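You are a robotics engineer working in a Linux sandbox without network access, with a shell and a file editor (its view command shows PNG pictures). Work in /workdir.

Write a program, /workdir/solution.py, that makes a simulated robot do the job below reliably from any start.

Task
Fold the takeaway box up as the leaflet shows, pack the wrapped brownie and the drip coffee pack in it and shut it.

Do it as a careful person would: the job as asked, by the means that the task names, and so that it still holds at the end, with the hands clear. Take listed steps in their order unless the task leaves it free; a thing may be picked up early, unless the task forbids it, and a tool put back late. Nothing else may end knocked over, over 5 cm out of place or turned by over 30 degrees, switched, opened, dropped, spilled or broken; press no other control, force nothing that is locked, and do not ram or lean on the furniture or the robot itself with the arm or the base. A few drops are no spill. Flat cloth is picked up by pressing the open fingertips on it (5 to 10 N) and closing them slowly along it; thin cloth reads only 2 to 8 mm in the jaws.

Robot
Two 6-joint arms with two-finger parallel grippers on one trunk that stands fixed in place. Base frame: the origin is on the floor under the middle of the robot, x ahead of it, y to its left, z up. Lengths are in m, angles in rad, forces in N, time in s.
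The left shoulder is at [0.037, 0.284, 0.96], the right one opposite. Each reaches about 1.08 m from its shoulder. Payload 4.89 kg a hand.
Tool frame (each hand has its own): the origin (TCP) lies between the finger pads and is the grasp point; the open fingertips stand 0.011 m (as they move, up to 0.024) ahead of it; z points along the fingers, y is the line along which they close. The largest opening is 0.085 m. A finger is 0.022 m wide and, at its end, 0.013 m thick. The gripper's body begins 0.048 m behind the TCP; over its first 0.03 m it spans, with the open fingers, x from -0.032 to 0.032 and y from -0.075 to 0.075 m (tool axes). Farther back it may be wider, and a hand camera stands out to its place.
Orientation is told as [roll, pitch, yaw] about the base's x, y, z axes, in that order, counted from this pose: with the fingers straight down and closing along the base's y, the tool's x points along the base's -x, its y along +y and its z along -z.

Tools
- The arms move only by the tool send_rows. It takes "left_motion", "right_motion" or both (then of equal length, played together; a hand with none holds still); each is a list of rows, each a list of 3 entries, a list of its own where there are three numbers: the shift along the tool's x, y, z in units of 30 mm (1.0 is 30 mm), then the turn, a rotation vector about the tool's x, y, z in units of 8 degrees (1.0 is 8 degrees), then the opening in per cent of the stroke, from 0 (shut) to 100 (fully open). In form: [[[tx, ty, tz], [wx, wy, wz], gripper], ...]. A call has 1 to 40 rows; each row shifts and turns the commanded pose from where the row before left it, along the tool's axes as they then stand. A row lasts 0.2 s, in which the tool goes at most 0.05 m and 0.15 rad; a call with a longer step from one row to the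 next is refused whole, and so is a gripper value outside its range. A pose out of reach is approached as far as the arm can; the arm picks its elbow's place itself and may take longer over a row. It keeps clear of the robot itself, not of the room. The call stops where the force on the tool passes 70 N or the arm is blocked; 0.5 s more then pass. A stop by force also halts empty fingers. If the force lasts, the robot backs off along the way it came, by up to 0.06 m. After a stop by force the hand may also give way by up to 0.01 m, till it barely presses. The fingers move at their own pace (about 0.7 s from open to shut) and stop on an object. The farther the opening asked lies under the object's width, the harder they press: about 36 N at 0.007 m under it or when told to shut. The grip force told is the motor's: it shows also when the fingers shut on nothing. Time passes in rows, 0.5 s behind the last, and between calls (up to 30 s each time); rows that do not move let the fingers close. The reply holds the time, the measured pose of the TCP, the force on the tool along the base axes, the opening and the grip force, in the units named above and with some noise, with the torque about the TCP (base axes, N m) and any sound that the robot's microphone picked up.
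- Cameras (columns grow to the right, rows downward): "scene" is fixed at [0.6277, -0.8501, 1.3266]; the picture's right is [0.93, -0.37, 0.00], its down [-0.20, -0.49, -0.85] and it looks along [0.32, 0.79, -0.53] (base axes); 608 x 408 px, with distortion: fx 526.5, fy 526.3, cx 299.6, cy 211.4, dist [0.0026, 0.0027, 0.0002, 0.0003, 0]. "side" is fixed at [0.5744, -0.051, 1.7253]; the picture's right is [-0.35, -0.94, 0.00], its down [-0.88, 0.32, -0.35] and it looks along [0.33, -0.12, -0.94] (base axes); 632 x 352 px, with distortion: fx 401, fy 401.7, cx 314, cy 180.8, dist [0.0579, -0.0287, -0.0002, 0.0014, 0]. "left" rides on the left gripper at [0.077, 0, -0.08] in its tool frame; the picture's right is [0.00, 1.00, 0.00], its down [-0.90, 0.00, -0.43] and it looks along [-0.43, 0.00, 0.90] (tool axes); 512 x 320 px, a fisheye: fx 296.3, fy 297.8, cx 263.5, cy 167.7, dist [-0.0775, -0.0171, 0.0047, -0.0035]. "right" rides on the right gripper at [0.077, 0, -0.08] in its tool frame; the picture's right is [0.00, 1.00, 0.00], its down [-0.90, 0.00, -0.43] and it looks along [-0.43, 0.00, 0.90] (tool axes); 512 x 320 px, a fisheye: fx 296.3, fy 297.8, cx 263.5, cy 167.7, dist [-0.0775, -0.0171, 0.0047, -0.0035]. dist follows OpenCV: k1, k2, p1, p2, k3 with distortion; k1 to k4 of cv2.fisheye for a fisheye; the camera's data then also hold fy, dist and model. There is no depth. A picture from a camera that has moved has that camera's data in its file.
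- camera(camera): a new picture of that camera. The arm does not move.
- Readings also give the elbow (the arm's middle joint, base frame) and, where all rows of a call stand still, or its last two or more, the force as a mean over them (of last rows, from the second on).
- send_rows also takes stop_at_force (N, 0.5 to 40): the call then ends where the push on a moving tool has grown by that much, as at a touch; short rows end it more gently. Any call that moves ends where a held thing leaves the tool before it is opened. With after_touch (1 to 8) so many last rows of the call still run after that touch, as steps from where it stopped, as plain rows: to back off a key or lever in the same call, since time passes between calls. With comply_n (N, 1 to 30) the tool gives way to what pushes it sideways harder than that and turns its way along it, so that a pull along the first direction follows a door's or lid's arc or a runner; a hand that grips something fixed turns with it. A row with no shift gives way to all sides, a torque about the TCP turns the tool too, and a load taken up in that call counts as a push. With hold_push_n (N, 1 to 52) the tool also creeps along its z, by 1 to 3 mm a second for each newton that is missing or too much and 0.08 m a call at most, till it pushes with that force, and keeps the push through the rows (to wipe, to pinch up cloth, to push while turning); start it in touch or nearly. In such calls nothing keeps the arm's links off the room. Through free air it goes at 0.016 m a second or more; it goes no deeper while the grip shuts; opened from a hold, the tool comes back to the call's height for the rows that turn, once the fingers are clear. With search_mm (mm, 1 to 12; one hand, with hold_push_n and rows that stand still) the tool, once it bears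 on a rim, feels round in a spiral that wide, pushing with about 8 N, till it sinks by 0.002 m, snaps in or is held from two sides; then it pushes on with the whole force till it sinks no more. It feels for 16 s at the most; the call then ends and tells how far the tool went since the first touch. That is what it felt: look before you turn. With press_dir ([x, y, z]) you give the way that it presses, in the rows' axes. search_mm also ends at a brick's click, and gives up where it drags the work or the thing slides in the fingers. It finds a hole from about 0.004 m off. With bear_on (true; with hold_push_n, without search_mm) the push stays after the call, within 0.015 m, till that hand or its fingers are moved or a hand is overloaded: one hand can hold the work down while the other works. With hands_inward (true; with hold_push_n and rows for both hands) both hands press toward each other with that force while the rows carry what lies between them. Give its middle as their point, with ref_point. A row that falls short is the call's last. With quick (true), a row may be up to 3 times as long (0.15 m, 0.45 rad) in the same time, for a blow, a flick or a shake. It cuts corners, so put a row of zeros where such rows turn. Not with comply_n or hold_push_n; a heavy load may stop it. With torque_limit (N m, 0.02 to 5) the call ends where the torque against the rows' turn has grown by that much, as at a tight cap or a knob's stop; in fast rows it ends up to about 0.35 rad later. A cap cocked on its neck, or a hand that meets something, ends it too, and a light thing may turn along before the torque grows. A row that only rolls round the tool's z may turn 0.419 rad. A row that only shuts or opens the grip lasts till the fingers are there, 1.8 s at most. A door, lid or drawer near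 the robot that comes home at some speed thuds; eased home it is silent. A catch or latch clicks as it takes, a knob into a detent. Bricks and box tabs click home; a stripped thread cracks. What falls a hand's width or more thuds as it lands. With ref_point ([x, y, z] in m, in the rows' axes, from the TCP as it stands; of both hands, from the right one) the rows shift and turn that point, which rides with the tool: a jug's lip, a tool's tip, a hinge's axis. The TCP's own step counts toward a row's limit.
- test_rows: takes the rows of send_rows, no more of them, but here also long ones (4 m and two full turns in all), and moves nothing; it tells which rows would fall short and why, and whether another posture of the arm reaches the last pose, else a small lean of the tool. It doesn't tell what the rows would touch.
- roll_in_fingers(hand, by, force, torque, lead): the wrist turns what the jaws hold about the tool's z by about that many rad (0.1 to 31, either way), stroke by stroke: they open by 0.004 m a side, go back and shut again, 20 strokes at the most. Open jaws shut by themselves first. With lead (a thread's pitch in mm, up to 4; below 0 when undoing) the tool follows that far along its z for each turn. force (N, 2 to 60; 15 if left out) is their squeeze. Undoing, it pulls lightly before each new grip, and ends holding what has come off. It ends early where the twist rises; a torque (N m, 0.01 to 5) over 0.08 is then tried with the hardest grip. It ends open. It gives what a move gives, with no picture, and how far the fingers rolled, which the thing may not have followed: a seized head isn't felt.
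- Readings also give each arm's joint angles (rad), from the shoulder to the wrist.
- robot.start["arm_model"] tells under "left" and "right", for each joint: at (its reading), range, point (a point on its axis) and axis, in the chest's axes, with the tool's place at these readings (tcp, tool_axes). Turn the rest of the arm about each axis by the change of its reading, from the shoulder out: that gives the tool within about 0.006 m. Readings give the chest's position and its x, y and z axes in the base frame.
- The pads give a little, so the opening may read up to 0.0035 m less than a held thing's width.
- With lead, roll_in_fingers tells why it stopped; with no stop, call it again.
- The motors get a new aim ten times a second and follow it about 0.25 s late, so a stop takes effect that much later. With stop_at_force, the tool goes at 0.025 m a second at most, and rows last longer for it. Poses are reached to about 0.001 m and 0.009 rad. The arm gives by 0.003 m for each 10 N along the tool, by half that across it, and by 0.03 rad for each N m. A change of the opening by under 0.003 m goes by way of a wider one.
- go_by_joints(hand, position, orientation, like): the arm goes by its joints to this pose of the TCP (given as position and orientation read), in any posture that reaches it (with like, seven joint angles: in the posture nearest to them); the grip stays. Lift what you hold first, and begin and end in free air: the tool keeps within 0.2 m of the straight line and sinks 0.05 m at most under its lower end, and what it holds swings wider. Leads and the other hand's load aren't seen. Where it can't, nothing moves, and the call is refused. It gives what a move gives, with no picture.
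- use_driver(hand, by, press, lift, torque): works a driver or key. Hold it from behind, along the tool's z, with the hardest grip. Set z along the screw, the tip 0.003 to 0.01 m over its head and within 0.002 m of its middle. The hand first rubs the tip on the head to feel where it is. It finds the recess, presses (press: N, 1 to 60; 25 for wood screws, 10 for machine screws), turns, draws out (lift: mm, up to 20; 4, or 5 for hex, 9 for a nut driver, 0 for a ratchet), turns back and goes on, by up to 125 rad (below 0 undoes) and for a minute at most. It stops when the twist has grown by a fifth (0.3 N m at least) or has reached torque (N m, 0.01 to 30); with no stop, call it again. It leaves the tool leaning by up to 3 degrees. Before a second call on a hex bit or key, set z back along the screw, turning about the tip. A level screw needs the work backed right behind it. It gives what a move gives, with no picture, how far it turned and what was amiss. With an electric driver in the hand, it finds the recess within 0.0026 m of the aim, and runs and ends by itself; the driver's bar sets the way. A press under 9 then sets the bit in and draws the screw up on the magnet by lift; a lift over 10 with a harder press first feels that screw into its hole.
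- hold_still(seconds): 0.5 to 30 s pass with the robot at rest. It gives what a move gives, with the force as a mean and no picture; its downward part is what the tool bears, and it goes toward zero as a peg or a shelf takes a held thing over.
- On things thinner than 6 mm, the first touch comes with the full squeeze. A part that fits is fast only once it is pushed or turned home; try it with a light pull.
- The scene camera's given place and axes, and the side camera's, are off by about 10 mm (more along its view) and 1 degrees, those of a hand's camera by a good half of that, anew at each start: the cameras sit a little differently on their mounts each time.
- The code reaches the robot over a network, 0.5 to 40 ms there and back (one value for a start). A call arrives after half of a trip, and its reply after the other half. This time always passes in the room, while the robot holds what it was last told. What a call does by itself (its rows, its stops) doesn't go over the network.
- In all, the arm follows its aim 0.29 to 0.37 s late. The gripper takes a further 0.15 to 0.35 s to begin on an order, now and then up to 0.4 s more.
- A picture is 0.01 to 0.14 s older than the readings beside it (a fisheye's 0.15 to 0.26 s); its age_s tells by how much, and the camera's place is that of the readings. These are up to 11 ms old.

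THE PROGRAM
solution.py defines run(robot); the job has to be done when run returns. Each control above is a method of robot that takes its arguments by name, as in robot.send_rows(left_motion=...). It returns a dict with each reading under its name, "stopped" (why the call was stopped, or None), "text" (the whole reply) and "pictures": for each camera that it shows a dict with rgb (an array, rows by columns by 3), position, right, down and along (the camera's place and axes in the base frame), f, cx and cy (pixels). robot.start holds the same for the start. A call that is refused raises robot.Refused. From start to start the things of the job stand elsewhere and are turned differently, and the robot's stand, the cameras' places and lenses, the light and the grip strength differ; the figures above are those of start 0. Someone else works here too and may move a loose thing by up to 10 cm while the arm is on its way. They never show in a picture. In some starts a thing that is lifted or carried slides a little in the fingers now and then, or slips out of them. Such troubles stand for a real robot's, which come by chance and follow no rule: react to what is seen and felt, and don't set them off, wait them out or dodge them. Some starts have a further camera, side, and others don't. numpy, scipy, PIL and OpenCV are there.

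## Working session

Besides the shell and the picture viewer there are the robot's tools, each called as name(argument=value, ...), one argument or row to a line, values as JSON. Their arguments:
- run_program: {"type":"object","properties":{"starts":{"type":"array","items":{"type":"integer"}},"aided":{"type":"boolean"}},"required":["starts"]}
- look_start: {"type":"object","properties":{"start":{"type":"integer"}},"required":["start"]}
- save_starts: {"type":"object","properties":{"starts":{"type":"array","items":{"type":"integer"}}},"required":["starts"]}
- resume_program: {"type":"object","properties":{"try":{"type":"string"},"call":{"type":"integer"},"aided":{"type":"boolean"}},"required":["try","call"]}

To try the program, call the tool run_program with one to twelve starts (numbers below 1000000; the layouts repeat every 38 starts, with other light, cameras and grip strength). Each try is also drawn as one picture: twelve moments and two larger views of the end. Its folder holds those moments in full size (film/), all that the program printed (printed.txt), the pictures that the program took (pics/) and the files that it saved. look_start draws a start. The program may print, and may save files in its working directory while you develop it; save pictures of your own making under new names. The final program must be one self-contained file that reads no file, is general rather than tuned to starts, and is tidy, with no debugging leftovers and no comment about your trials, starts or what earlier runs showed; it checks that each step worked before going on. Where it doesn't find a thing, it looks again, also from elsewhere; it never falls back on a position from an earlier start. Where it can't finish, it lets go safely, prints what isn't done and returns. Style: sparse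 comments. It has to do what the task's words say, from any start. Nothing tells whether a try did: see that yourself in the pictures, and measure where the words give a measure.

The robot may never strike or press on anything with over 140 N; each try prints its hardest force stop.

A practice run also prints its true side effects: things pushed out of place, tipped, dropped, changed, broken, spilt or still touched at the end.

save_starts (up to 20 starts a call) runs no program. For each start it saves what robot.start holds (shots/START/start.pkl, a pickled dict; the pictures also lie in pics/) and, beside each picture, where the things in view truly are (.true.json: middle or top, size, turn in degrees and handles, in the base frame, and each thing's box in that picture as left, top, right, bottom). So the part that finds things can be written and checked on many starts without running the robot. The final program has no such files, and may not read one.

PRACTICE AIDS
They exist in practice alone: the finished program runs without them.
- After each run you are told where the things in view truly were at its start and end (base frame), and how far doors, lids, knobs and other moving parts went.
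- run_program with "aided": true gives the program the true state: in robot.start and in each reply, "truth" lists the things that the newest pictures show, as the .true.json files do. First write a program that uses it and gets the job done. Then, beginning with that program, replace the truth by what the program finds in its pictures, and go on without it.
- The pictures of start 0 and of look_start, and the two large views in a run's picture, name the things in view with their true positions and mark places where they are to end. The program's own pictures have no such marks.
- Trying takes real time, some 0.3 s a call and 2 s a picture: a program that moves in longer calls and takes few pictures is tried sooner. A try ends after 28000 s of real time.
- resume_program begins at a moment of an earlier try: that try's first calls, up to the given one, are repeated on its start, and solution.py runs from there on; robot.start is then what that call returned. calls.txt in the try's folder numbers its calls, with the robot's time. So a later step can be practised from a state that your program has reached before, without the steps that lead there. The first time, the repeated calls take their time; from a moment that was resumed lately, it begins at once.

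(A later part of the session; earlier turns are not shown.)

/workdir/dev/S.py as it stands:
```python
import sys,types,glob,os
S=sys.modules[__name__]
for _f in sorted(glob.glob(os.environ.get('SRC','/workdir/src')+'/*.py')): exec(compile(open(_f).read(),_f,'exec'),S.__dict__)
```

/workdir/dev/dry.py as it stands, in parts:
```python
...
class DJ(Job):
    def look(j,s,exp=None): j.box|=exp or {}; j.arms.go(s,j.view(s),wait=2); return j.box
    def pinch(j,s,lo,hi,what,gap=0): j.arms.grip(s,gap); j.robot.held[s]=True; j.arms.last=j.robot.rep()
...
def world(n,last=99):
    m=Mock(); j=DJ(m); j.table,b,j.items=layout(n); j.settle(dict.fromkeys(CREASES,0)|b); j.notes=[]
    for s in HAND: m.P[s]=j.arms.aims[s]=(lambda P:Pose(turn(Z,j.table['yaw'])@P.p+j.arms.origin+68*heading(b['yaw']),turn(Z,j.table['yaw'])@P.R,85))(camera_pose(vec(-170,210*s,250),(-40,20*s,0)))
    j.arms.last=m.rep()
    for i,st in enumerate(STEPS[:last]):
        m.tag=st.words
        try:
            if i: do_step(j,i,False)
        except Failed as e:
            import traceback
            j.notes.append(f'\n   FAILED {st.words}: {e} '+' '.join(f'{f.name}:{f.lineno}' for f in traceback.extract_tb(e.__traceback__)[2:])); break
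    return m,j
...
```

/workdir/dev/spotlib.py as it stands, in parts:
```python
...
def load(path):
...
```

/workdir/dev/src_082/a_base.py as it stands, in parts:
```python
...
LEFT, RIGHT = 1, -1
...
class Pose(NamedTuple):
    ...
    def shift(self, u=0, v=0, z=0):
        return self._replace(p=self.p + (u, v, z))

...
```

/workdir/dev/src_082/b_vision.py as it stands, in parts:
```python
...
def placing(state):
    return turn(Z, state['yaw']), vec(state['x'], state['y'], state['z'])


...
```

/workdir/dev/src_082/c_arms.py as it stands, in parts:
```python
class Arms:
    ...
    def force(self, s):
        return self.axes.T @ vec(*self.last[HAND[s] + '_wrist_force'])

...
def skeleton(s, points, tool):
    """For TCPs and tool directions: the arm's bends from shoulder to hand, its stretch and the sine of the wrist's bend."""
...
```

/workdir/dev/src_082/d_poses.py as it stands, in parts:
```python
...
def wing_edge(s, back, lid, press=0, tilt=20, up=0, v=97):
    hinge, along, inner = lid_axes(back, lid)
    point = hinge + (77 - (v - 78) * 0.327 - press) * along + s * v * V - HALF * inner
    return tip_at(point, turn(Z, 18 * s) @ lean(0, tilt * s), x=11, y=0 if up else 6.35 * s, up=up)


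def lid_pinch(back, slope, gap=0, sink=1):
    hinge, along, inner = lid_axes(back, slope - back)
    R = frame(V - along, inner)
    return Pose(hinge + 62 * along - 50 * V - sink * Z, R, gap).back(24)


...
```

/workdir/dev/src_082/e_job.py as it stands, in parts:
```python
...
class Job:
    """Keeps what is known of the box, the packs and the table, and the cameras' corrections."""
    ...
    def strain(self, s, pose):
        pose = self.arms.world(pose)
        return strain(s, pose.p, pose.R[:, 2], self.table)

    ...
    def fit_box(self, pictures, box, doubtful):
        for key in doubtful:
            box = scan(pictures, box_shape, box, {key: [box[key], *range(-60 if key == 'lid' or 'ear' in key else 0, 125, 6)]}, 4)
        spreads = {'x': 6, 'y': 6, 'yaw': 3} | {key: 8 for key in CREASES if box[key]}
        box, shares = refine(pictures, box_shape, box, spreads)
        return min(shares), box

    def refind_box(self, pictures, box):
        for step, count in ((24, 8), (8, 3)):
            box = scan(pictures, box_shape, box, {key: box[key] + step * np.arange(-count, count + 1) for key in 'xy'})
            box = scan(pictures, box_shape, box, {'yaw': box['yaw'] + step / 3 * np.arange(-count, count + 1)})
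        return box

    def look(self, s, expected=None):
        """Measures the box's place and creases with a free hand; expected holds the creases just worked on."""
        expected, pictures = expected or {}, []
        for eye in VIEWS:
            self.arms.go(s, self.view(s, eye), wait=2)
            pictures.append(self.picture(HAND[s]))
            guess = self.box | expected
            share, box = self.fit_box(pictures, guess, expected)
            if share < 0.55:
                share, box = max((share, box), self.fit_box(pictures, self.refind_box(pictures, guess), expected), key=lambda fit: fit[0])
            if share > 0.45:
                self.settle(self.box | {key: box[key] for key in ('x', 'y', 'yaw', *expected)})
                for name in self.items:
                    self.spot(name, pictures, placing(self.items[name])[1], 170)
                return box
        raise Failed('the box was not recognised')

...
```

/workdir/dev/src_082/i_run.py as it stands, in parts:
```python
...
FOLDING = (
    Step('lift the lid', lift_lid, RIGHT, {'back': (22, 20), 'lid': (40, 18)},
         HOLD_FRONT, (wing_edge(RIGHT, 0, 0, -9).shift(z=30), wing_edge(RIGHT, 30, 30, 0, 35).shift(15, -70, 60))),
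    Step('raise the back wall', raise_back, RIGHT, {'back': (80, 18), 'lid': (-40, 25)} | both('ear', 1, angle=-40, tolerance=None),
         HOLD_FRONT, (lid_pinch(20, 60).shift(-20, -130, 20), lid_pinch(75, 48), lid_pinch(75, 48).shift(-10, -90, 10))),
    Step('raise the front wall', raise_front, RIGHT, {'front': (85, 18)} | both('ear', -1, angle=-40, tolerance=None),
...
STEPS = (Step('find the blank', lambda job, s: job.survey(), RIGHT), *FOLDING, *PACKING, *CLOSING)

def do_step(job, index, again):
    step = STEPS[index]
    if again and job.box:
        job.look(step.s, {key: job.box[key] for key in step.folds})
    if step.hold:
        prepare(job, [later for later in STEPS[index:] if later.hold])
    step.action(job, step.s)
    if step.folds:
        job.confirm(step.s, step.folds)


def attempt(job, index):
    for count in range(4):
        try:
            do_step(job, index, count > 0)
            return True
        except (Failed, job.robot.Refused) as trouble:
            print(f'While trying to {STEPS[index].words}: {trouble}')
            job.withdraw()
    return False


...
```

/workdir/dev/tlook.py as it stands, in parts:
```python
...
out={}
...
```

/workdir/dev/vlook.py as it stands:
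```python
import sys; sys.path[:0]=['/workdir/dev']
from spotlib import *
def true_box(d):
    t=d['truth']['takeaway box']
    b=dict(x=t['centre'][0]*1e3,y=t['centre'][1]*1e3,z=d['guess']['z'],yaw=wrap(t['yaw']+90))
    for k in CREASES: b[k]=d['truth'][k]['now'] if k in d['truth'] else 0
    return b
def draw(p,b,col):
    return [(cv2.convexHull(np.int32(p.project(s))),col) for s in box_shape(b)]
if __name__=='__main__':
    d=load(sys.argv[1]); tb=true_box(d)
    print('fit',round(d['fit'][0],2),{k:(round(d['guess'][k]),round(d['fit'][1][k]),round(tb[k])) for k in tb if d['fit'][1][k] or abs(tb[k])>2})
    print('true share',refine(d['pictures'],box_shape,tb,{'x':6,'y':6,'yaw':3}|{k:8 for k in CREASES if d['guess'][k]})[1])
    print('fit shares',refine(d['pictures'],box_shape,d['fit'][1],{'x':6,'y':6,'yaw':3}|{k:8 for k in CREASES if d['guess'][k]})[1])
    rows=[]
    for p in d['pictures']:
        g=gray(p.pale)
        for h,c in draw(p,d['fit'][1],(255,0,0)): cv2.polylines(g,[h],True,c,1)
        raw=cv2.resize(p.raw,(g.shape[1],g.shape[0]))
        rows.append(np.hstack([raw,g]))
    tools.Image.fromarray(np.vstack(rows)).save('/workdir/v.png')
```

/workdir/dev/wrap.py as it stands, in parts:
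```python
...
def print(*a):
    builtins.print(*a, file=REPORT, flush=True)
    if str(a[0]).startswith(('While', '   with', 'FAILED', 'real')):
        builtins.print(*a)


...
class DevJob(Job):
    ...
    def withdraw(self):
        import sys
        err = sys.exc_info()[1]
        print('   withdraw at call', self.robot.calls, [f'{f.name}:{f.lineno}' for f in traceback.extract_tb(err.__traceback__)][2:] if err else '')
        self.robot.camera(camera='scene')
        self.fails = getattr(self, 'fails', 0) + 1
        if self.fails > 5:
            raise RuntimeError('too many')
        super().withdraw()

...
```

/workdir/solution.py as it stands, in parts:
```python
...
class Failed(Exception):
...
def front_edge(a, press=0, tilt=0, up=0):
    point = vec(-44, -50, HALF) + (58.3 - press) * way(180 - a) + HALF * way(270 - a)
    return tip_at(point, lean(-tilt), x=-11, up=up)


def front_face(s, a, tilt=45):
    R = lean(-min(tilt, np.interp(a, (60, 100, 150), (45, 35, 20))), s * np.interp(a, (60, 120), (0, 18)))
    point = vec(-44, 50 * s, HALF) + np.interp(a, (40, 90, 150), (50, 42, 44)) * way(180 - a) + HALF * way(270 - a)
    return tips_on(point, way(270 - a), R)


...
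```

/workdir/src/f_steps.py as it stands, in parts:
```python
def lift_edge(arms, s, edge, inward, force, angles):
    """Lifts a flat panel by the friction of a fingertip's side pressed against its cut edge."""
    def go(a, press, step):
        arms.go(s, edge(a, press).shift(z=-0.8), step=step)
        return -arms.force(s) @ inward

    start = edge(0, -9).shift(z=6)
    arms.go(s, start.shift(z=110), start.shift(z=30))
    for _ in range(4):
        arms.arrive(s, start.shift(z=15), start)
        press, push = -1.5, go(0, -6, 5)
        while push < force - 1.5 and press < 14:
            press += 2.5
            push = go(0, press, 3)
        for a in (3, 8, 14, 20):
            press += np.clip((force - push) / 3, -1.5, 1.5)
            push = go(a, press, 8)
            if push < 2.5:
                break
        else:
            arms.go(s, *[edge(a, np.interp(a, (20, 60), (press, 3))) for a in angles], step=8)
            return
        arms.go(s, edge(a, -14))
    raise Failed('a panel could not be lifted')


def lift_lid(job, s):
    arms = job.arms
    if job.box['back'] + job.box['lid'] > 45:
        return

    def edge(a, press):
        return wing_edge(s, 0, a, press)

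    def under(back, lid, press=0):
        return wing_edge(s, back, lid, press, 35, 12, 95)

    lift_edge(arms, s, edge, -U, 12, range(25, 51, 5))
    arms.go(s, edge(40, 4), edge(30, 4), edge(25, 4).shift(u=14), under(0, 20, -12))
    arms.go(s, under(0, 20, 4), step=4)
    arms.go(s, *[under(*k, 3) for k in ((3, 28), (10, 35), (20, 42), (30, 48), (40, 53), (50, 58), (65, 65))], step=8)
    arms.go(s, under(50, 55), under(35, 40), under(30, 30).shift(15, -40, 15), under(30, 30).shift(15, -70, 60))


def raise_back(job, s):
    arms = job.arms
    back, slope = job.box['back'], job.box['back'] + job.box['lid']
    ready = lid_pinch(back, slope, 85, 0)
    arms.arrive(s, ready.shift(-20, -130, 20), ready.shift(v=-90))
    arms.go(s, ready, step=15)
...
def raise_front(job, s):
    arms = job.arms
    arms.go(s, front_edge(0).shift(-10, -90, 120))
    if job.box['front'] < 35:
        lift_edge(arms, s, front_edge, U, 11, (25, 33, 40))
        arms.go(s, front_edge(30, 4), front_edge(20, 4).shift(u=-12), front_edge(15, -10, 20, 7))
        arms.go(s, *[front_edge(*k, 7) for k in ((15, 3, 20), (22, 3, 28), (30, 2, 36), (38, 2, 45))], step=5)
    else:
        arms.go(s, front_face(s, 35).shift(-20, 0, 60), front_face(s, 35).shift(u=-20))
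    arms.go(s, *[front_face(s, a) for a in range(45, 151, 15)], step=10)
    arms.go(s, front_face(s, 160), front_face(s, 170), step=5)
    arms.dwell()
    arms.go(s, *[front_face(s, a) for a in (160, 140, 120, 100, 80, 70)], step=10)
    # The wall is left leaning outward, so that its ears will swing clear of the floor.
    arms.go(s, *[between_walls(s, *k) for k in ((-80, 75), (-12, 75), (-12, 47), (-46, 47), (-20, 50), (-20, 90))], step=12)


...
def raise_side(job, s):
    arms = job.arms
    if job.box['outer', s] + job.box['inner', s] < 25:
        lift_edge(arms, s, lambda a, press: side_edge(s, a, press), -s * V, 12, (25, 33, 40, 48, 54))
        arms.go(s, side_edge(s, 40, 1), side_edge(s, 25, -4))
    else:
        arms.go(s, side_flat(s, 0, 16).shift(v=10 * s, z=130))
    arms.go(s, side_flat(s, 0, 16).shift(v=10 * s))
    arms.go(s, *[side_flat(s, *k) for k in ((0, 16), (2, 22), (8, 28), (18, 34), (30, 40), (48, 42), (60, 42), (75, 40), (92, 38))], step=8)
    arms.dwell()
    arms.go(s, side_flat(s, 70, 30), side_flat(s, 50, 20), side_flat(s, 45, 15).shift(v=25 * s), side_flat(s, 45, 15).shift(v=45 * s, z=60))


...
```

```bash
cd /workdir && python3 - <<'E'
def sub(p,*pairs):
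    t=open(p).read()
    for a,b in pairs:
        assert t.count(a)==1,(p,a,t.count(a))
        t=t.replace(a,b)
    open(p,'w').write(t)
sub('src/f_steps.py',
("""            arms.go(s, *[edge(a, np.interp(a, (20, 60), (press, 3))) for a in angles], step=8)
            return
""","""            path = [edge(a, np.interp(a, (20, 60), (press, 3))) for a in angles]
            arms.go(s, *path[:2], step=8)
            if -arms.force(s) @ inward > 2.5:
                return arms.go(s, *path[2:], step=8)
"""),
("""    arms = job.arms
    if job.box['back'] + job.box['lid'] > 45:
        return

    def edge(a, press):
        return wing_edge(s, 0, a, press)

    def under(back, lid, press=0):
        return wing_edge(s, back, lid, press, 35, 12, 95)

    lift_edge(arms, s, edge, -U, 12, range(25, 51, 5))
    arms.go(s, edge(40, 4), edge(30, 4), edge(25, 4).shift(u=14), under(0, 20, -12))
    arms.go(s, under(0, 20, 4), step=4)
    arms.go(s, *[under(*k, 3) for k in ((3, 28), (10, 35), (20, 42), (30, 48), (40, 53), (50, 58), (65, 65))], step=8)
""","""    def edge(a, press):
        return wing_edge(s, 0, a, press)

    def under(back, lid, press=0):
        return wing_edge(s, back, lid, press, 35, 12, 95)

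    arms, rest = job.arms, (job.box['back'], job.box['lid'])
    if sum(rest) < 16:
        lift_edge(arms, s, edge, -U, 12, range(25, 51, 5))
        arms.go(s, edge(40, 4), edge(30, 4), edge(25, 4).shift(u=14))
        rest = (0, 16)
    else:
        arms.go(s, under(*rest, -12).shift(v=70 * s, z=60))
    arms.go(s, under(*rest, -12))
    arms.go(s, under(*rest, 4), step=4)
    stages = ((3, 28), (10, 35), (20, 42), (30, 48), (40, 53), (50, 58), (65, 65))
    arms.go(s, *[under(*k, 3) for k in stages if sum(k) > min(sum(rest), 120)], step=8)
"""))
sub('src/e_job.py',
('''    def look(self, s, expected=None):
        """Measures the box's place and creases with a free hand; expected holds the creases just worked on."""
        expected, pictures = expected or {}, []
''','''    def look(self, s, *guesses):
        """Measures the box's place with a free hand, and the creases whose angles are guessed."""
        guesses, pictures = guesses or [{}], []
'''),
("""            guess = self.box | expected
            share, box = self.fit_box(pictures, guess, expected)
            if share < 0.55:
                share, box = max((share, box), self.fit_box(pictures, self.refind_box(pictures, guess), expected), key=lambda fit: fit[0])
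""","""            fits = [self.fit_box(pictures, self.box | guess, guess) for guess in guesses]
            if max(share for share, _ in fits) < 0.55:
                fits += [self.fit_box(pictures, self.refind_box(pictures, self.box | guess), guess) for guess in guesses]
            share, box = max(fits, key=lambda fit: fit[0])
"""),
("'yaw', *expected)})","'yaw', *guesses[0])})"))
sub('src/i_run.py',
("{'back': (22, 20), 'lid': (40, 18)}","{'back': (28, 12), 'lid': (35, 18)}"),
("""def do_step(job, index, again):
    step = STEPS[index]
    if again and job.box:
        job.look(step.s, {key: job.box[key] for key in step.folds})
""","""def do_step(job, index, before):
    \"\"\"When a step is tried again, before holds the box as the first try found it.\"\"\"
    step = STEPS[index]
    if before:
        job.look(step.s, *[{key: box[key] for key in step.folds} for box in (job.box, before)])
"""),
("""    for count in range(4):
        try:
            do_step(job, index, count > 0)
""","""    for before in (None, *[dict(job.box)] * 3):
        try:
            do_step(job, index, before)
"""))
E
cat > /tmp/t.py <<'E'
import sys; sys.path[:0]=['/workdir','/workdir/dev']
from S import *
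table=dict(x=663,y=-143,z=748,yaw=0)
for box in (dict(x=745,y=-143,z=748,yaw=-8),dict(x=756,y=-184,z=748,yaw=-13)):
    ax,o=placing(box)
    for k in ((20,60),(16,53),(11,47),(26,60),(30,58)):
        r=lid_pinch(*k,85,0); out=[]
        for p in (r.shift(-20,-130,20),r.shift(v=-90),r):
            P,T=o+ax@p.p,ax@p.R[:,2]; out.append((round(float(strain(RIGHT,P,T,table)),1),round(float(skeleton(RIGHT,P,T)[1]))))
        print(box['x'],k,out)
E
python3 /tmp/t.py; cat dev/tlook.py
```

```text
745 (20, 60) [(0.0, 760), (0.0, 777), (0.1, 781)]
745 (16, 53) [(0.6, 792), (1.7, 809), (2.0, 813)]
745 (11, 47) [(2.6, 819), (4.9, 836), (5.4, 840)]
745 (26, 60) [(0.0, 759), (0.0, 775), (0.1, 779)]
745 (30, 58) [(0.0, 767), (0.2, 783), (0.3, 786)]
756 (20, 60) [(0.0, 745), (0.0, 762), (0.0, 768)]
756 (16, 53) [(0.1, 777), (0.7, 795), (1.0, 800)]
756 (11, 47) [(1.2, 803), (2.9, 821), (3.6, 827)]
756 (26, 60) [(0.0, 743), (0.0, 760), (0.0, 766)]
756 (30, 58) [(0.0, 751), (0.0, 768), (0.0, 773)]
import sys; sys.path[:0]=['/workdir/dev']
from vlook import *
out={}
for f in sorted(sum((glob.glob(g) for g in sys.argv[2:]),[])):
    try: d=load(f)
    except ValueError: continue
    j=Job.__new__(Job); tb=true_box(d); g=d['guess']
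    if np.hypot(g['x']-tb['x'],g['y']-tb['y'])>15: g=g|{k:tb[k]+1.5 for k in('x','y','yaw')}
    sh,b=j.fit_box(d['pictures'],g,d['doubtful'])
    e=turn(Z,b['yaw']).T@(placing(b)[1]-placing(tb)[1])
    out[f]=dict(share=sh,e=(e[0],e[1],wrap(b['yaw']-tb['yaw'])),ang={k:b[k]-tb[k] for k in d['doubtful'] if k in d['fresh']})
pickle.dump(out,open(sys.argv[1],'wb'))
```

```bash
cd /workdir && python3 - <<'E'
p='src/i_run.py'; t=open(p).read()
a="(lid_pinch(20, 60).shift(-20, -130, 20), lid_pinch(75, 48)"
assert a in t
t=t.replace(a,"(lid_pinch(20, 56), lid_pinch(20, 60).shift(-20, -130, 20), lid_pinch(75, 48)")
open(p,'w').write(t)
E
cat > /tmp/t.py <<'E'
import sys; sys.path[:0]=['/workdir/dev']
from vlook import *
for f,before in [(f'runs/083_start50/look_0{n}.pkl',None) for n in (123,148,172)]+[('runs/083_start80/look_0157.pkl',None),('runs/083_start80/look_0369.pkl',None),('runs/083_start40/look_0068.pkl',None)]:
    d=load(f); j=Job.__new__(Job); g=d['guess']
    for name,guess in (('present',g),('before',g|{k:0 for k in d['doubtful']})):
        sh,b=j.fit_box(d['pictures'],guess,d['doubtful'])
        print(f[5:],name,round(sh,2),{k:round(b[k]) for k in d['doubtful']})
E
python3 /tmp/t.py; sed -i 's/def look(j,s,exp=None): j.box|=exp or {}/def look(j,s,exp=None,*o): j.box|=exp or {}/; s/do_step(j,i,False)/do_step(j,i,None)/' dev/dry.py; cp /tmp/dry.txt /tmp/dry_old.txt; export OMP_NUM_THREADS=1; seq 0 37 | xargs -P 2 -n 19 python3 dev/dry.py > /tmp/dry.txt; grep -c "^start" /tmp/dry.txt; grep FAILED /tmp/dry.txt; diff <(grep "^start" /tmp/dry_old.txt | sed 's/ [0-9]*s calls.*sim [0-9]*//' | sort -k2n) <(grep "^start" /tmp/dry.txt | sed 's/ [0-9]*s calls.*sim [0-9]*//'| sort -k2n) | cut -c1-220
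```

```text
083_start50/look_0123.pkl present 0.69 {'front': 40, ('ear', -1, 1): -40, ('ear', -1, -1): -10}
083_start50/look_0123.pkl before 0.76 {'front': 0, ('ear', -1, 1): 0, ('ear', -1, -1): 3}
083_start50/look_0148.pkl present 0.67 {'front': 39, ('ear', -1, 1): -40, ('ear', -1, -1): -11}
083_start50/look_0148.pkl before 0.75 {'front': 0, ('ear', -1, 1): 0, ('ear', -1, -1): 3}
083_start50/look_0172.pkl present 0.52 {'front': 35, ('ear', -1, 1): -40, ('ear', -1, -1): -10}
083_start50/look_0172.pkl before 0.58 {'front': 0, ('ear', -1, 1): -7, ('ear', -1, -1): 0}
083_start80/look_0157.pkl present 0.74 {'front': 6, ('ear', -1, 1): 0, ('ear', -1, -1): 9}
083_start80/look_0157.pkl before 0.72 {'front': 5, ('ear', -1, 1): 0, ('ear', -1, -1): 8}
083_start80/look_0369.pkl present 0.72 {('outer', 1): 5, ('top', 1): 0, ('inner', 1): 0}
083_start80/look_0369.pkl before 0.72 {('outer', 1): 5, ('top', 1): 0, ('inner', 1): 0}
083_start40/look_0068.pkl present 0.77 {'back': 0, 'lid': 27}
083_start40/look_0068.pkl before 0.75 {'back': 3, 'lid': 22}
38
20c20
< start 19 lift the lid:[82, -20],-8T | fold the flap:[94, -20],10W | fold the right w:[94, -20],-2W | shove cof [-75, -27]
---
> start 19 lift the lid:[82, -20],-8T | raise the back w:[94, -40],-14T | fold the left ea:[94, -40],10T | fold the right w:[94, -40],-2W | shove cof [-75, -27]
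24c24
< start 23 lift the lid:[118, -20],-8T | fold the flap:[94, -20],4W
---
> start 23 lift the lid:[106, -20],-8T | fold the flap:[94, -20],4W
```

```bash
cd /workdir && python3 - <<'E'
def sub(p,*pairs):
    t=open(p).read()
    for a,b in pairs:
        assert t.count(a)==1,(p,a,t.count(a))
        t=t.replace(a,b)
    open(p,'w').write(t)
sub('src/f_steps.py',
("""    if job.box['front'] < 35:
        lift_edge(arms, s, front_edge, U, 11, (25, 33, 40))
        arms.go(s, front_edge(30, 4), front_edge(20, 4).shift(u=-12), front_edge(15, -10, 20, 7))
        arms.go(s, *[front_edge(*k, 7) for k in ((15, 3, 20), (22, 3, 28), (30, 2, 36), (38, 2, 45))], step=5)
    else:
        arms.go(s, front_face(s, 35).shift(-20, 0, 60), front_face(s, 35).shift(u=-20))
""","""    if job.box['front'] < 13:
        lift_edge(arms, s, front_edge, U, 11, (25, 33, 40))
        arms.go(s, front_edge(30, 4), front_edge(20, 4).shift(u=-12))
    else:
        arms.go(s, front_edge(15, -10, 20, 7).shift(u=-10, z=70))
    arms.go(s, front_edge(15, -10, 20, 7))
    arms.go(s, *[front_edge(*k, 7) for k in ((15, 3, 20), (22, 3, 28), (30, 2, 36), (38, 2, 45))], step=5)
"""),
("""    if job.box['outer', s] + job.box['inner', s] < 25:
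        lift_edge""","""    if job.box['outer', s] + job.box['inner', s] < 15:
        lift_edge"""))
E
cat > dev/x8.py <<'E'


# fault injection: give up once after each first lift
_lift_edge, _seen = lift_edge, set()


def lift_edge(arms, s, edge, inward, force, angles):
    _lift_edge(arms, s, edge, inward, force, angles)
    key = tuple(inward)
    if key not in _seen and (len(_seen) + int(abs(arms.robot.start['left_position'][0]) * 1e4)) % 3:
        _seen.add(key)
        arms.go(s, edge(30, 3), edge(20, -14))
        raise Failed('INJECTED')
    _seen.add(key)
E
sed -i 's/self.fails > 5/self.fails > 10/' dev/wrap.py; export OMP_NUM_THREADS=1; seq 0 37 | xargs -P 2 -n 19 python3 dev/dry.py > /tmp/dry.txt; grep -c "^start" /tmp/dry.txt; grep FAILED /tmp/dry.txt; ./mk.sh; cat dev/x8.py >> solution.py; python3 -m py_compile solution.py
```

```text
38
```

run_program(
  starts=[76,88,89,92,95,101,107,109,115,118],
  aided=true,
)

```text
start 76: the program ran to its end; ended at 657 s after 451 calls; force stops 0; side effects: none; picture: runs/084_start76/film.png
truly, at the start (base frame, m): takeaway box middle [0.798, -0.142, 0.749], turned -90.0 degrees; wrapped brownie middle [0.897, 0.13, 0.756], turned -33.0 degrees; takeaway box inside top [0.802, -0.142, 0.751], turned -90.0 degrees; drip coffee pack middle [0.986, -0.415, 0.756], turned 157.0 degrees; takeaway box left front ear middle [0.727, -0.038, 0.749], turned to -0.0 degrees (shut 90.0, open 0.0); takeaway box left inner wall middle [0.798, 0.04, 0.749], turned to -0.0 degrees (shut 90.0, open 0.0); takeaway box left wall top middle [0.798, 0.008, 0.749], turned to -0.0 degrees (shut 90.0, open 0.0); takeaway box left outer wall middle [0.798, -0.024, 0.749], turned to 0.0 degrees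 (shut 90.0, open 0.0)
truly, at the end (base frame, m): takeaway box middle [0.732, -0.132, 0.749], turned -97.0 degrees; wrapped brownie middle [0.897, 0.13, 0.756], turned -33.0 degrees; takeaway box inside top [0.736, -0.133, 0.751], turned -97.0 degrees; drip coffee pack middle [0.987, -0.414, 0.756], turned 157.0 degrees; takeaway box right inner wall middle [0.709, -0.311, 0.758], turned to 15.5 degrees (shut 90.0, open 0.0); takeaway box right wall top middle [0.713, -0.281, 0.75], turned to 0.9 degrees (shut 90.0, open 0.0); takeaway box left inner wall middle [0.755, 0.047, 0.75], turned to -0.0 degrees (shut 90.0, open 0.0); takeaway box left wall top middle [0.751, 0.016, 0.75], turned to 0.7 degrees (shut 90.0, open 0.0); takeaway box right lid wing middle [0.795, -0.239, 0.837], turned to 1.1 degrees (shut 90.0, open 0.0); takeaway box right outer wall middle [0.717, -0.249, 0.75], turned to 0.1 degrees (shut 90.0, open 0.0); takeaway box left front ear middle [0.719, -0.046, 0.776], turned to 91.5 degrees (shut 90.0, open 0.0); takeaway box right front ear middle [0.697, -0.214, 0.776], turned to 89.5 degrees (shut 90.0, open 0.0); takeaway box left outer wall middle [0.747, -0.016, 0.749], turned to -0.0 degrees (shut 90.0, open 0.0); takeaway box right back ear middle [0.747, -0.22, 0.777], turned to 90.0 degrees (shut 90.0, open 0.0); takeaway box left lid wing middle [0.82, -0.045, 0.837], turned to 0.7 degrees (shut 90.0, open 0.0); takeaway box left back ear middle [0.769, -0.051, 0.777], turned to 88.5 degrees (shut 90.0, open 0.0)
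truly, parts that move: takeaway box left front ear turns from 90 (shut) to 0 (open) degrees: -0 at the start, -71 to 155.3 on the way, 91.5 at the end; takeaway box left inner wall turns from 90 (shut) to 0 (open) degrees: -0 at the start, -0.1 to -0 on the way, -0 at the end; takeaway box left wall top turns from 90 (shut) to 0 (open) degrees: -0 at the start, -0.1 to 0.7 on the way, 0.7 at the end; takeaway box left outer wall turns from 90 (shut) to 0 (open) degrees: 0 at the start, -0.1 to 0.1 on the way, -0 at the end; takeaway box right inner wall turns from 90 (shut) to 0 (open) degrees: -0 at the start, -0 to 38.7 on the way, 15.5 at the end; takeaway box right wall top turns from 90 (shut) to 0 (open) degrees: -0 at the start, -0 to 14.1 on the way, 0.9 at the end; takeaway box right outer wall turns from 90 (shut) to 0 (open) degrees: 0 at the start, -0.1 to 7.2 on the way, 0.1 at the end; takeaway box right front ear turns from 90 (shut) to 0 (open) degrees: -0 at the start, -65.8 to 151.3 on the way, 89.5 at the end
While trying to lift the lid: INJECTED
   withdraw at call 56 ['lift_lid:960', 'lift_edge:1724']
While trying to raise the right side: INJECTED
   withdraw at call 230 ['raise_side:1049', 'lift_edge:1724']
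While trying to raise the right side: a panel could not be lifted
   withdraw at call 300 ['raise_side:1049', 'lift_edge:1719', 'lift_edge:948']
While trying to raise the right side: a panel could not be lifted
   withdraw at call 371 ['raise_side:1049', 'lift_edge:1719', 'lift_edge:948']
While trying to raise the right side: a panel could not be lifted
   withdraw at call 442 ['raise_side:1049', 'lift_edge:1719', 'lift_edge:948']
FAILED at call 450 Failed('gave up') []
real 1644 sim 657.1

start 88: the program ran to its end; ended at 1022 s after 546 calls; force stops 0; side effects: none; picture: runs/084_start88/film.png
truly, at the start (base frame, m): takeaway box middle [0.742, -0.038, 0.749], turned -89.0 degrees; wrapped brownie middle [0.787, 0.227, 0.756], turned 133.0 degrees; takeaway box inside top [0.746, -0.038, 0.751], turned -89.0 degrees; drip coffee pack middle [0.957, -0.276, 0.756], turned -115.0 degrees; takeaway box left inner wall middle [0.74, 0.143, 0.749], turned to -0.0 degrees (shut 90.0, open 0.0); takeaway box left wall top middle [0.74, 0.111, 0.749], turned to -0.0 degrees (shut 90.0, open 0.0); takeaway box left front ear middle [0.669, 0.064, 0.749], turned to -0.0 degrees (shut 90.0, open 0.0); takeaway box left outer wall middle [0.741, 0.079, 0.749], turned to 0.0 degrees (shut 90.0, open 0.0); takeaway box right front ear middle [0.672, -0.143, 0.749], turned to -0.0 degrees (shut 90.0, open 0.0); takeaway box right inner wall middle [0.744, -0.22, 0.749], turned to -0.0 degrees (shut 90.0, open 0.0); takeaway box right wall top middle [0.744, -0.188, 0.749], turned to -0.0 degrees (shut 90.0, open 0.0); takeaway box right outer wall middle [0.743, -0.156, 0.749], turned to 0.0 degrees (shut 90.0, open 0.0); takeaway box left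 back ear middle [0.812, 0.066, 0.749], turned to 0.0 degrees (shut 90.0, open 0.0); takeaway box front wall middle [0.669, -0.039, 0.749], turned to 0.0 degrees (shut 90.0, open 0.0); takeaway box right back ear middle [0.814, -0.141, 0.749], turned to 0.0 degrees (shut 90.0, open 0.0); takeaway box left lid wing middle [0.885, 0.061, 0.749], turned to 0.0 degrees (shut 90.0, open 0.0)
truly, at the end (base frame, m): takeaway box middle [0.69, -0.08, 0.749], turned -86.0 degrees; wrapped brownie middle [0.689, -0.076, 0.775], turned 94.0 degrees; takeaway box inside top [0.694, -0.079, 0.751], turned -86.0 degrees; drip coffee pack middle [0.69, -0.088, 0.759], turned -86.0 degrees; takeaway box right wall top middle [0.696, -0.165, 0.808], turned to 88.0 degrees (shut 90.0, open 0.0); takeaway box right lid wing middle [0.697, -0.155, 0.785], turned to 92.3 degrees (shut 90.0, open 0.0); takeaway box right outer wall middle [0.696, -0.168, 0.779], turned to 89.5 degrees (shut 90.0, open 0.0); takeaway box right front ear middle [0.671, -0.166, 0.777], turned to 89.3 degrees (shut 90.0, open 0.0); takeaway box right inner wall middle [0.696, -0.161, 0.78], turned to 91.3 degrees (shut 90.0, open 0.0); takeaway box right back ear middle [0.72, -0.163, 0.776], turned to 89.3 degrees (shut 90.0, open 0.0); takeaway box lid middle [0.69, -0.08, 0.806], turned to 91.2 degrees (shut 90.0, open 0.0); takeaway box tuck flap middle [0.648, -0.083, 0.778], turned to 88.3 degrees (shut 90.0, open 0.0); takeaway box front wall middle [0.645, -0.083, 0.778], turned to 89.0 degrees (shut 90.0, open 0.0); takeaway box back wall middle [0.733, -0.076, 0.779], turned to 91.3 degrees (shut 90.0, open 0.0); takeaway box left wall top middle [0.683, 0.005, 0.808], turned to 83.7 degrees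 (shut 90.0, open 0.0); takeaway box left front ear middle [0.658, 0.003, 0.777], turned to 89.3 degrees (shut 90.0, open 0.0)
truly, parts that move: takeaway box left inner wall turns from 90 (shut) to 0 (open) degrees: -0 at the start, -0 to 109.2 on the way, 95.5 at the end; takeaway box left wall top turns from 90 (shut) to 0 (open) degrees: -0 at the start, -0 to 99.1 on the way, 83.7 at the end; takeaway box left front ear turns from 90 (shut) to 0 (open) degrees: -0 at the start, -70.6 to 151.7 on the way, 89.3 at the end; takeaway box left outer wall turns from 90 (shut) to 0 (open) degrees: 0 at the start, -0.2 to 90.5 on the way, 89.5 at the end; takeaway box right front ear turns from 90 (shut) to 0 (open) degrees: -0 at the start, -68.2 to 156.5 on the way, 89.3 at the end; takeaway box right inner wall turns from 90 (shut) to 0 (open) degrees: -0 at the start, -0 to 108.6 on the way, 91.3 at the end; takeaway box right wall top turns from 90 (shut) to 0 (open) degrees: -0 at the start, -0 to 99.2 on the way, 88 at the end; takeaway box right outer wall turns from 90 (shut) to 0 (open) degrees: 0 at the start, 0 to 90.5 on the way, 89.5 at the end
While trying to lift the lid: INJECTED
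   withdraw at call 68 ['lift_lid:960', 'lift_edge:1724']
While trying to raise the front wall: INJECTED
   withdraw at call 142 ['raise_front:992', 'lift_edge:1724']
While trying to raise the left side: INJECTED
   withdraw at call 328 ['raise_side:1049', 'lift_edge:1724']
real 2685 sim 1021.8

start 89: the program ran to its end; ended at 1113 s after 623 calls; force stops 0; side effects: none; picture: runs/084_start89/film.png
truly, at the start (base frame, m): takeaway box middle [0.793, -0.139, 0.749], turned -91.0 degrees; wrapped brownie middle [0.886, 0.155, 0.756], turned -86.0 degrees; takeaway box inside top [0.797, -0.139, 0.751], turned -91.0 degrees; drip coffee pack middle [0.993, -0.352, 0.756], turned -73.0 degrees; takeaway box right front ear middle [0.72, -0.242, 0.749], turned to -0.0 degrees (shut 90.0, open 0.0); takeaway box right inner wall middle [0.79, -0.32, 0.749], turned to -0.0 degrees (shut 90.0, open 0.0); takeaway box right wall top middle [0.79, -0.289, 0.749], turned to -0.0 degrees (shut 90.0, open 0.0); takeaway box right outer wall middle [0.791, -0.257, 0.749], turned to 0.0 degrees (shut 90.0, open 0.0); takeaway box front wall middle [0.72, -0.138, 0.749], turned to 0.0 degrees (shut 90.0, open 0.0)
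truly, at the end (base frame, m): takeaway box middle [0.759, -0.121, 0.749], turned -92.0 degrees; wrapped brownie middle [0.758, -0.118, 0.775], turned -92.0 degrees; takeaway box inside top [0.763, -0.121, 0.751], turned -92.0 degrees; drip coffee pack middle [0.758, -0.13, 0.759], turned -90.0 degrees; takeaway box right wall top middle [0.756, -0.206, 0.808], turned to 83.6 degrees (shut 90.0, open 0.0); takeaway box right lid wing middle [0.757, -0.197, 0.786], turned to 92.4 degrees (shut 90.0, open 0.0); takeaway box right outer wall middle [0.756, -0.21, 0.779], turned to 89.5 degrees (shut 90.0, open 0.0); takeaway box right front ear middle [0.73, -0.205, 0.777], turned to 89.3 degrees (shut 90.0, open 0.0); takeaway box right inner wall middle [0.756, -0.202, 0.78], turned to 95.7 degrees (shut 90.0, open 0.0); takeaway box right back ear middle [0.78, -0.207, 0.776], turned to 89.4 degrees (shut 90.0, open 0.0); takeaway box lid middle [0.759, -0.121, 0.806], turned to 90.2 degrees (shut 90.0, open 0.0); takeaway box tuck flap middle [0.717, -0.12, 0.78], turned to 89.3 degrees (shut 90.0, open 0.0); takeaway box front wall middle [0.714, -0.12, 0.778], turned to 89.0 degrees (shut 90.0, open 0.0); takeaway box back wall middle [0.802, -0.123, 0.779], turned to 91.3 degrees (shut 90.0, open 0.0); takeaway box left wall top middle [0.762, -0.036, 0.808], turned to 84.0 degrees (shut 90.0, open 0.0); takeaway box left front ear middle [0.736, -0.035, 0.777], turned to 89.6 degrees (shut 90.0, open 0.0)
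truly, parts that move: takeaway box right front ear turns from 90 (shut) to 0 (open) degrees: -0 at the start, -67.7 to 151.3 on the way, 89.3 at the end; takeaway box right inner wall turns from 90 (shut) to 0 (open) degrees: -0 at the start, -0.1 to 109.2 on the way, 95.7 at the end; takeaway box right wall top turns from 90 (shut) to 0 (open) degrees: -0 at the start, -0.1 to 98.8 on the way, 83.6 at the end; takeaway box right outer wall turns from 90 (shut) to 0 (open) degrees: 0 at the start, -0.1 to 90.5 on the way, 89.5 at the end; takeaway box front wall turns from 90 (shut) to 0 (open) degrees: 0 at the start, 0 to 159.1 on the way, 89 at the end; takeaway box left inner wall turns from 90 (shut) to 0 (open) degrees: -0 at the start, -0 to 107.9 on the way, 95.2 at the end; takeaway box left wall top turns from 90 (shut) to 0 (open) degrees: -0 at the start, -0 to 99.1 on the way, 84 at the end; takeaway box left outer wall turns from 90 (shut) to 0 (open) degrees: 0 at the start, -0.2 to 90.5 on the way, 89.5 at the end
While trying to lift the lid: INJECTED
   withdraw at call 33 ['lift_lid:960', 'lift_edge:1724']
While trying to raise the front wall: INJECTED
   withdraw at call 140 ['raise_front:992', 'lift_edge:1724']
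While trying to raise the left side: INJECTED
   withdraw at call 348 ['raise_side:1049', 'lift_edge:1724']
real 2823 sim 1112.8

start 92: the program ran to its end; ended at 1137 s after 638 calls; force stops 0; side effects: none; picture: runs/084_start92/film.png
truly, at the start (base frame, m): takeaway box middle [0.8, 0.01, 0.749], turned -90.0 degrees; wrapped brownie middle [1.013, 0.208, 0.756], turned -128.0 degrees; takeaway box inside top [0.804, 0.01, 0.751], turned -90.0 degrees; drip coffee pack middle [0.921, -0.247, 0.756], turned 37.0 degrees; takeaway box right front ear middle [0.729, -0.094, 0.749], turned to -0.0 degrees (shut 90.0, open 0.0); takeaway box right inner wall middle [0.8, -0.171, 0.749], turned to -0.0 degrees (shut 90.0, open 0.0); takeaway box right wall top middle [0.8, -0.14, 0.749], turned to -0.0 degrees (shut 90.0, open 0.0); takeaway box right outer wall middle [0.8, -0.108, 0.749], turned to 0.0 degrees (shut 90.0, open 0.0); takeaway box left front ear middle [0.729, 0.114, 0.749], turned to -0.0 degrees (shut 90.0, open 0.0); takeaway box left inner wall middle [0.8, 0.191, 0.749], turned to -0.0 degrees (shut 90.0, open 0.0); takeaway box left wall top middle [0.8, 0.16, 0.749], turned to -0.0 degrees (shut 90.0, open 0.0); takeaway box front wall middle [0.727, 0.01, 0.749], turned to 0.0 degrees (shut 90.0, open 0.0); takeaway box left outer wall middle [0.8, 0.128, 0.749], turned to 0.0 degrees (shut 90.0, open 0.0); takeaway box right back ear middle [0.871, -0.094, 0.749], turned to 0.0 degrees (shut 90.0, open 0.0)
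truly, at the end (base frame, m): takeaway box middle [0.747, 0.007, 0.749], turned -92.0 degrees; wrapped brownie middle [0.747, 0.012, 0.775], turned 88.0 degrees; takeaway box inside top [0.751, 0.007, 0.751], turned -92.0 degrees; drip coffee pack middle [0.747, -0.003, 0.759], turned 89.0 degrees; takeaway box right wall top middle [0.745, -0.078, 0.808], turned to 84.2 degrees (shut 90.0, open 0.0); takeaway box right lid wing middle [0.748, -0.069, 0.785], turned to 91.4 degrees (shut 90.0, open 0.0); takeaway box right outer wall middle [0.745, -0.081, 0.779], turned to 89.5 degrees (shut 90.0, open 0.0); takeaway box right inner wall middle [0.745, -0.074, 0.78], turned to 95.1 degrees (shut 90.0, open 0.0); takeaway box right front ear middle [0.72, -0.077, 0.777], turned to 89.3 degrees (shut 90.0, open 0.0); takeaway box right back ear middle [0.77, -0.079, 0.777], turned to 89.3 degrees (shut 90.0, open 0.0); takeaway box lid middle [0.749, 0.007, 0.805], turned to 93.0 degrees (shut 90.0, open 0.0); takeaway box front wall middle [0.704, 0.009, 0.778], turned to 90.5 degrees (shut 90.0, open 0.0); takeaway box tuck flap middle [0.707, 0.008, 0.777], turned to 86.4 degrees (shut 90.0, open 0.0); takeaway box back wall middle [0.791, 0.006, 0.779], turned to 90.1 degrees (shut 90.0, open 0.0); takeaway box left wall top middle [0.75, 0.092, 0.808], turned to 84.8 degrees (shut 90.0, open 0.0); takeaway box left front ear middle [0.725, 0.093, 0.777], turned to 89.3 degrees (shut 90.0, open 0.0)
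truly, parts that move: takeaway box right front ear turns from 90 (shut) to 0 (open) degrees: -0 at the start, -66.3 to 151.6 on the way, 89.3 at the end; takeaway box right inner wall turns from 90 (shut) to 0 (open) degrees: -0 at the start, -0 to 108 on the way, 95.1 at the end; takeaway box right wall top turns from 90 (shut) to 0 (open) degrees: -0 at the start, -0 to 98.1 on the way, 84.2 at the end; takeaway box right outer wall turns from 90 (shut) to 0 (open) degrees: 0 at the start, -0.1 to 90.5 on the way, 89.5 at the end; takeaway box left front ear turns from 90 (shut) to 0 (open) degrees: -0 at the start, -70.8 to 152.9 on the way, 89.3 at the end; takeaway box left inner wall turns from 90 (shut) to 0 (open) degrees: -0 at the start, -0.1 to 108.1 on the way, 94.5 at the end; takeaway box left wall top turns from 90 (shut) to 0 (open) degrees: -0 at the start, -0.1 to 99.1 on the way, 84.8 at the end; takeaway box front wall turns from 90 (shut) to 0 (open) degrees: 0 at the start, 0 to 158.7 on the way, 90.5 at the end
While trying to lift the lid: the end of the side was missed
   withdraw at call 25 ['prepare:1431', 'station:1424', 'g:1666', 'carry:1400', 'take_tab:1379', 'pinch:879']
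While trying to lift the lid: INJECTED
   withdraw at call 78 ['lift_lid:960', 'lift_edge:1724']
While trying to raise the right side: INJECTED
   withdraw at call 288 ['raise_side:1049', 'lift_edge:1724']
While trying to raise the left side: INJECTED
   withdraw at call 400 ['raise_side:1049', 'lift_edge:1724']
real 2812 sim 1137.1

start 95: the program ran to its end; ended at 1113 s after 585 calls; force stops 0; side effects: none; picture: runs/084_start95/film.png
truly, at the start (base frame, m): takeaway box middle [0.8, 0.01, 0.749], turned -90.0 degrees; wrapped brownie middle [0.872, 0.296, 0.756], turned -9.0 degrees; takeaway box inside top [0.804, 0.01, 0.751], turned -90.0 degrees; drip coffee pack middle [0.992, -0.231, 0.756], turned 104.0 degrees; takeaway box left inner wall middle [0.8, 0.191, 0.749], turned to -0.0 degrees (shut 90.0, open 0.0); takeaway box left wall top middle [0.8, 0.16, 0.749], turned to -0.0 degrees (shut 90.0, open 0.0); takeaway box left front ear middle [0.729, 0.114, 0.749], turned to -0.0 degrees (shut 90.0, open 0.0); takeaway box left outer wall middle [0.8, 0.128, 0.749], turned to 0.0 degrees (shut 90.0, open 0.0); takeaway box right inner wall middle [0.8, -0.171, 0.749], turned to -0.0 degrees (shut 90.0, open 0.0); takeaway box right wall top middle [0.8, -0.14, 0.749], turned to -0.0 degrees (shut 90.0, open 0.0); takeaway box right front ear middle [0.729, -0.094, 0.749], turned to -0.0 degrees (shut 90.0, open 0.0); takeaway box left back ear middle [0.871, 0.114, 0.749], turned to 0.0 degrees (shut 90.0, open 0.0); takeaway box right outer wall middle [0.8, -0.108, 0.749], turned to 0.0 degrees (shut 90.0, open 0.0); takeaway box front wall middle [0.727, 0.01, 0.749], turned to 0.0 degrees (shut 90.0, open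 0.0); takeaway box left lid wing middle [0.944, 0.108, 0.749], turned to 0.0 degrees (shut 90.0, open 0.0); takeaway box right back ear middle [0.871, -0.094, 0.749], turned to 0.0 degrees (shut 90.0, open 0.0)
truly, at the end (base frame, m): takeaway box middle [0.744, 0.011, 0.749], turned -93.0 degrees; wrapped brownie middle [0.741, 0.017, 0.775], turned -93.0 degrees; takeaway box inside top [0.748, 0.011, 0.751], turned -93.0 degrees; drip coffee pack middle [0.743, 0.002, 0.759], turned 87.0 degrees; takeaway box right wall top middle [0.74, -0.074, 0.808], turned to 84.4 degrees (shut 90.0, open 0.0); takeaway box right lid wing middle [0.742, -0.065, 0.785], turned to 92.4 degrees (shut 90.0, open 0.0); takeaway box right outer wall middle [0.74, -0.077, 0.779], turned to 89.5 degrees (shut 90.0, open 0.0); takeaway box right front ear middle [0.715, -0.073, 0.777], turned to 89.3 degrees (shut 90.0, open 0.0); takeaway box right inner wall middle [0.74, -0.07, 0.78], turned to 94.8 degrees (shut 90.0, open 0.0); takeaway box right back ear middle [0.765, -0.075, 0.776], turned to 89.3 degrees (shut 90.0, open 0.0); takeaway box lid middle [0.744, 0.011, 0.806], turned to 90.9 degrees (shut 90.0, open 0.0); takeaway box tuck flap middle [0.703, 0.013, 0.779], turned to 88.7 degrees (shut 90.0, open 0.0); takeaway box front wall middle [0.7, 0.013, 0.778], turned to 89.0 degrees (shut 90.0, open 0.0); takeaway box back wall middle [0.787, 0.009, 0.779], turned to 91.3 degrees (shut 90.0, open 0.0); takeaway box left wall top middle [0.748, 0.096, 0.808], turned to 84.2 degrees (shut 90.0, open 0.0); takeaway box left front ear middle [0.723, 0.097, 0.777], turned to 89.5 degrees (shut 90.0, open 0.0)
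truly, parts that move: takeaway box left inner wall turns from 90 (shut) to 0 (open) degrees: -0 at the start, -0 to 106.4 on the way, 95 at the end; takeaway box left wall top turns from 90 (shut) to 0 (open) degrees: -0 at the start, -0 to 98.9 on the way, 84.2 at the end; takeaway box left front ear turns from 90 (shut) to 0 (open) degrees: -0 at the start, -69.8 to 153.4 on the way, 89.5 at the end; takeaway box left outer wall turns from 90 (shut) to 0 (open) degrees: 0 at the start, -0.1 to 90.5 on the way, 89.5 at the end; takeaway box right inner wall turns from 90 (shut) to 0 (open) degrees: -0 at the start, -0.2 to 108.4 on the way, 94.8 at the end; takeaway box right wall top turns from 90 (shut) to 0 (open) degrees: -0 at the start, -0.2 to 98.2 on the way, 84.4 at the end; takeaway box right front ear turns from 90 (shut) to 0 (open) degrees: -0 at the start, -68.6 to 155.6 on the way, 89.3 at the end; takeaway box left back ear turns from 90 (shut) to 0 (open) degrees: 0 at the start, -74.4 to 151.7 on the way, 89.3 at the end
While trying to lift the lid: INJECTED
   withdraw at call 70 ['lift_lid:960', 'lift_edge:1724']
While trying to raise the front wall: INJECTED
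   withdraw at call 156 ['raise_front:992', 'lift_edge:1724']
While trying to raise the left side: INJECTED
   withdraw at call 332 ['raise_side:1049', 'lift_edge:1724']
real 2767 sim 1112.8

start 101: the program ran to its end; ended at 668 s after 447 calls; force stops 0; side effects: none; picture: runs/084_start101/film.png
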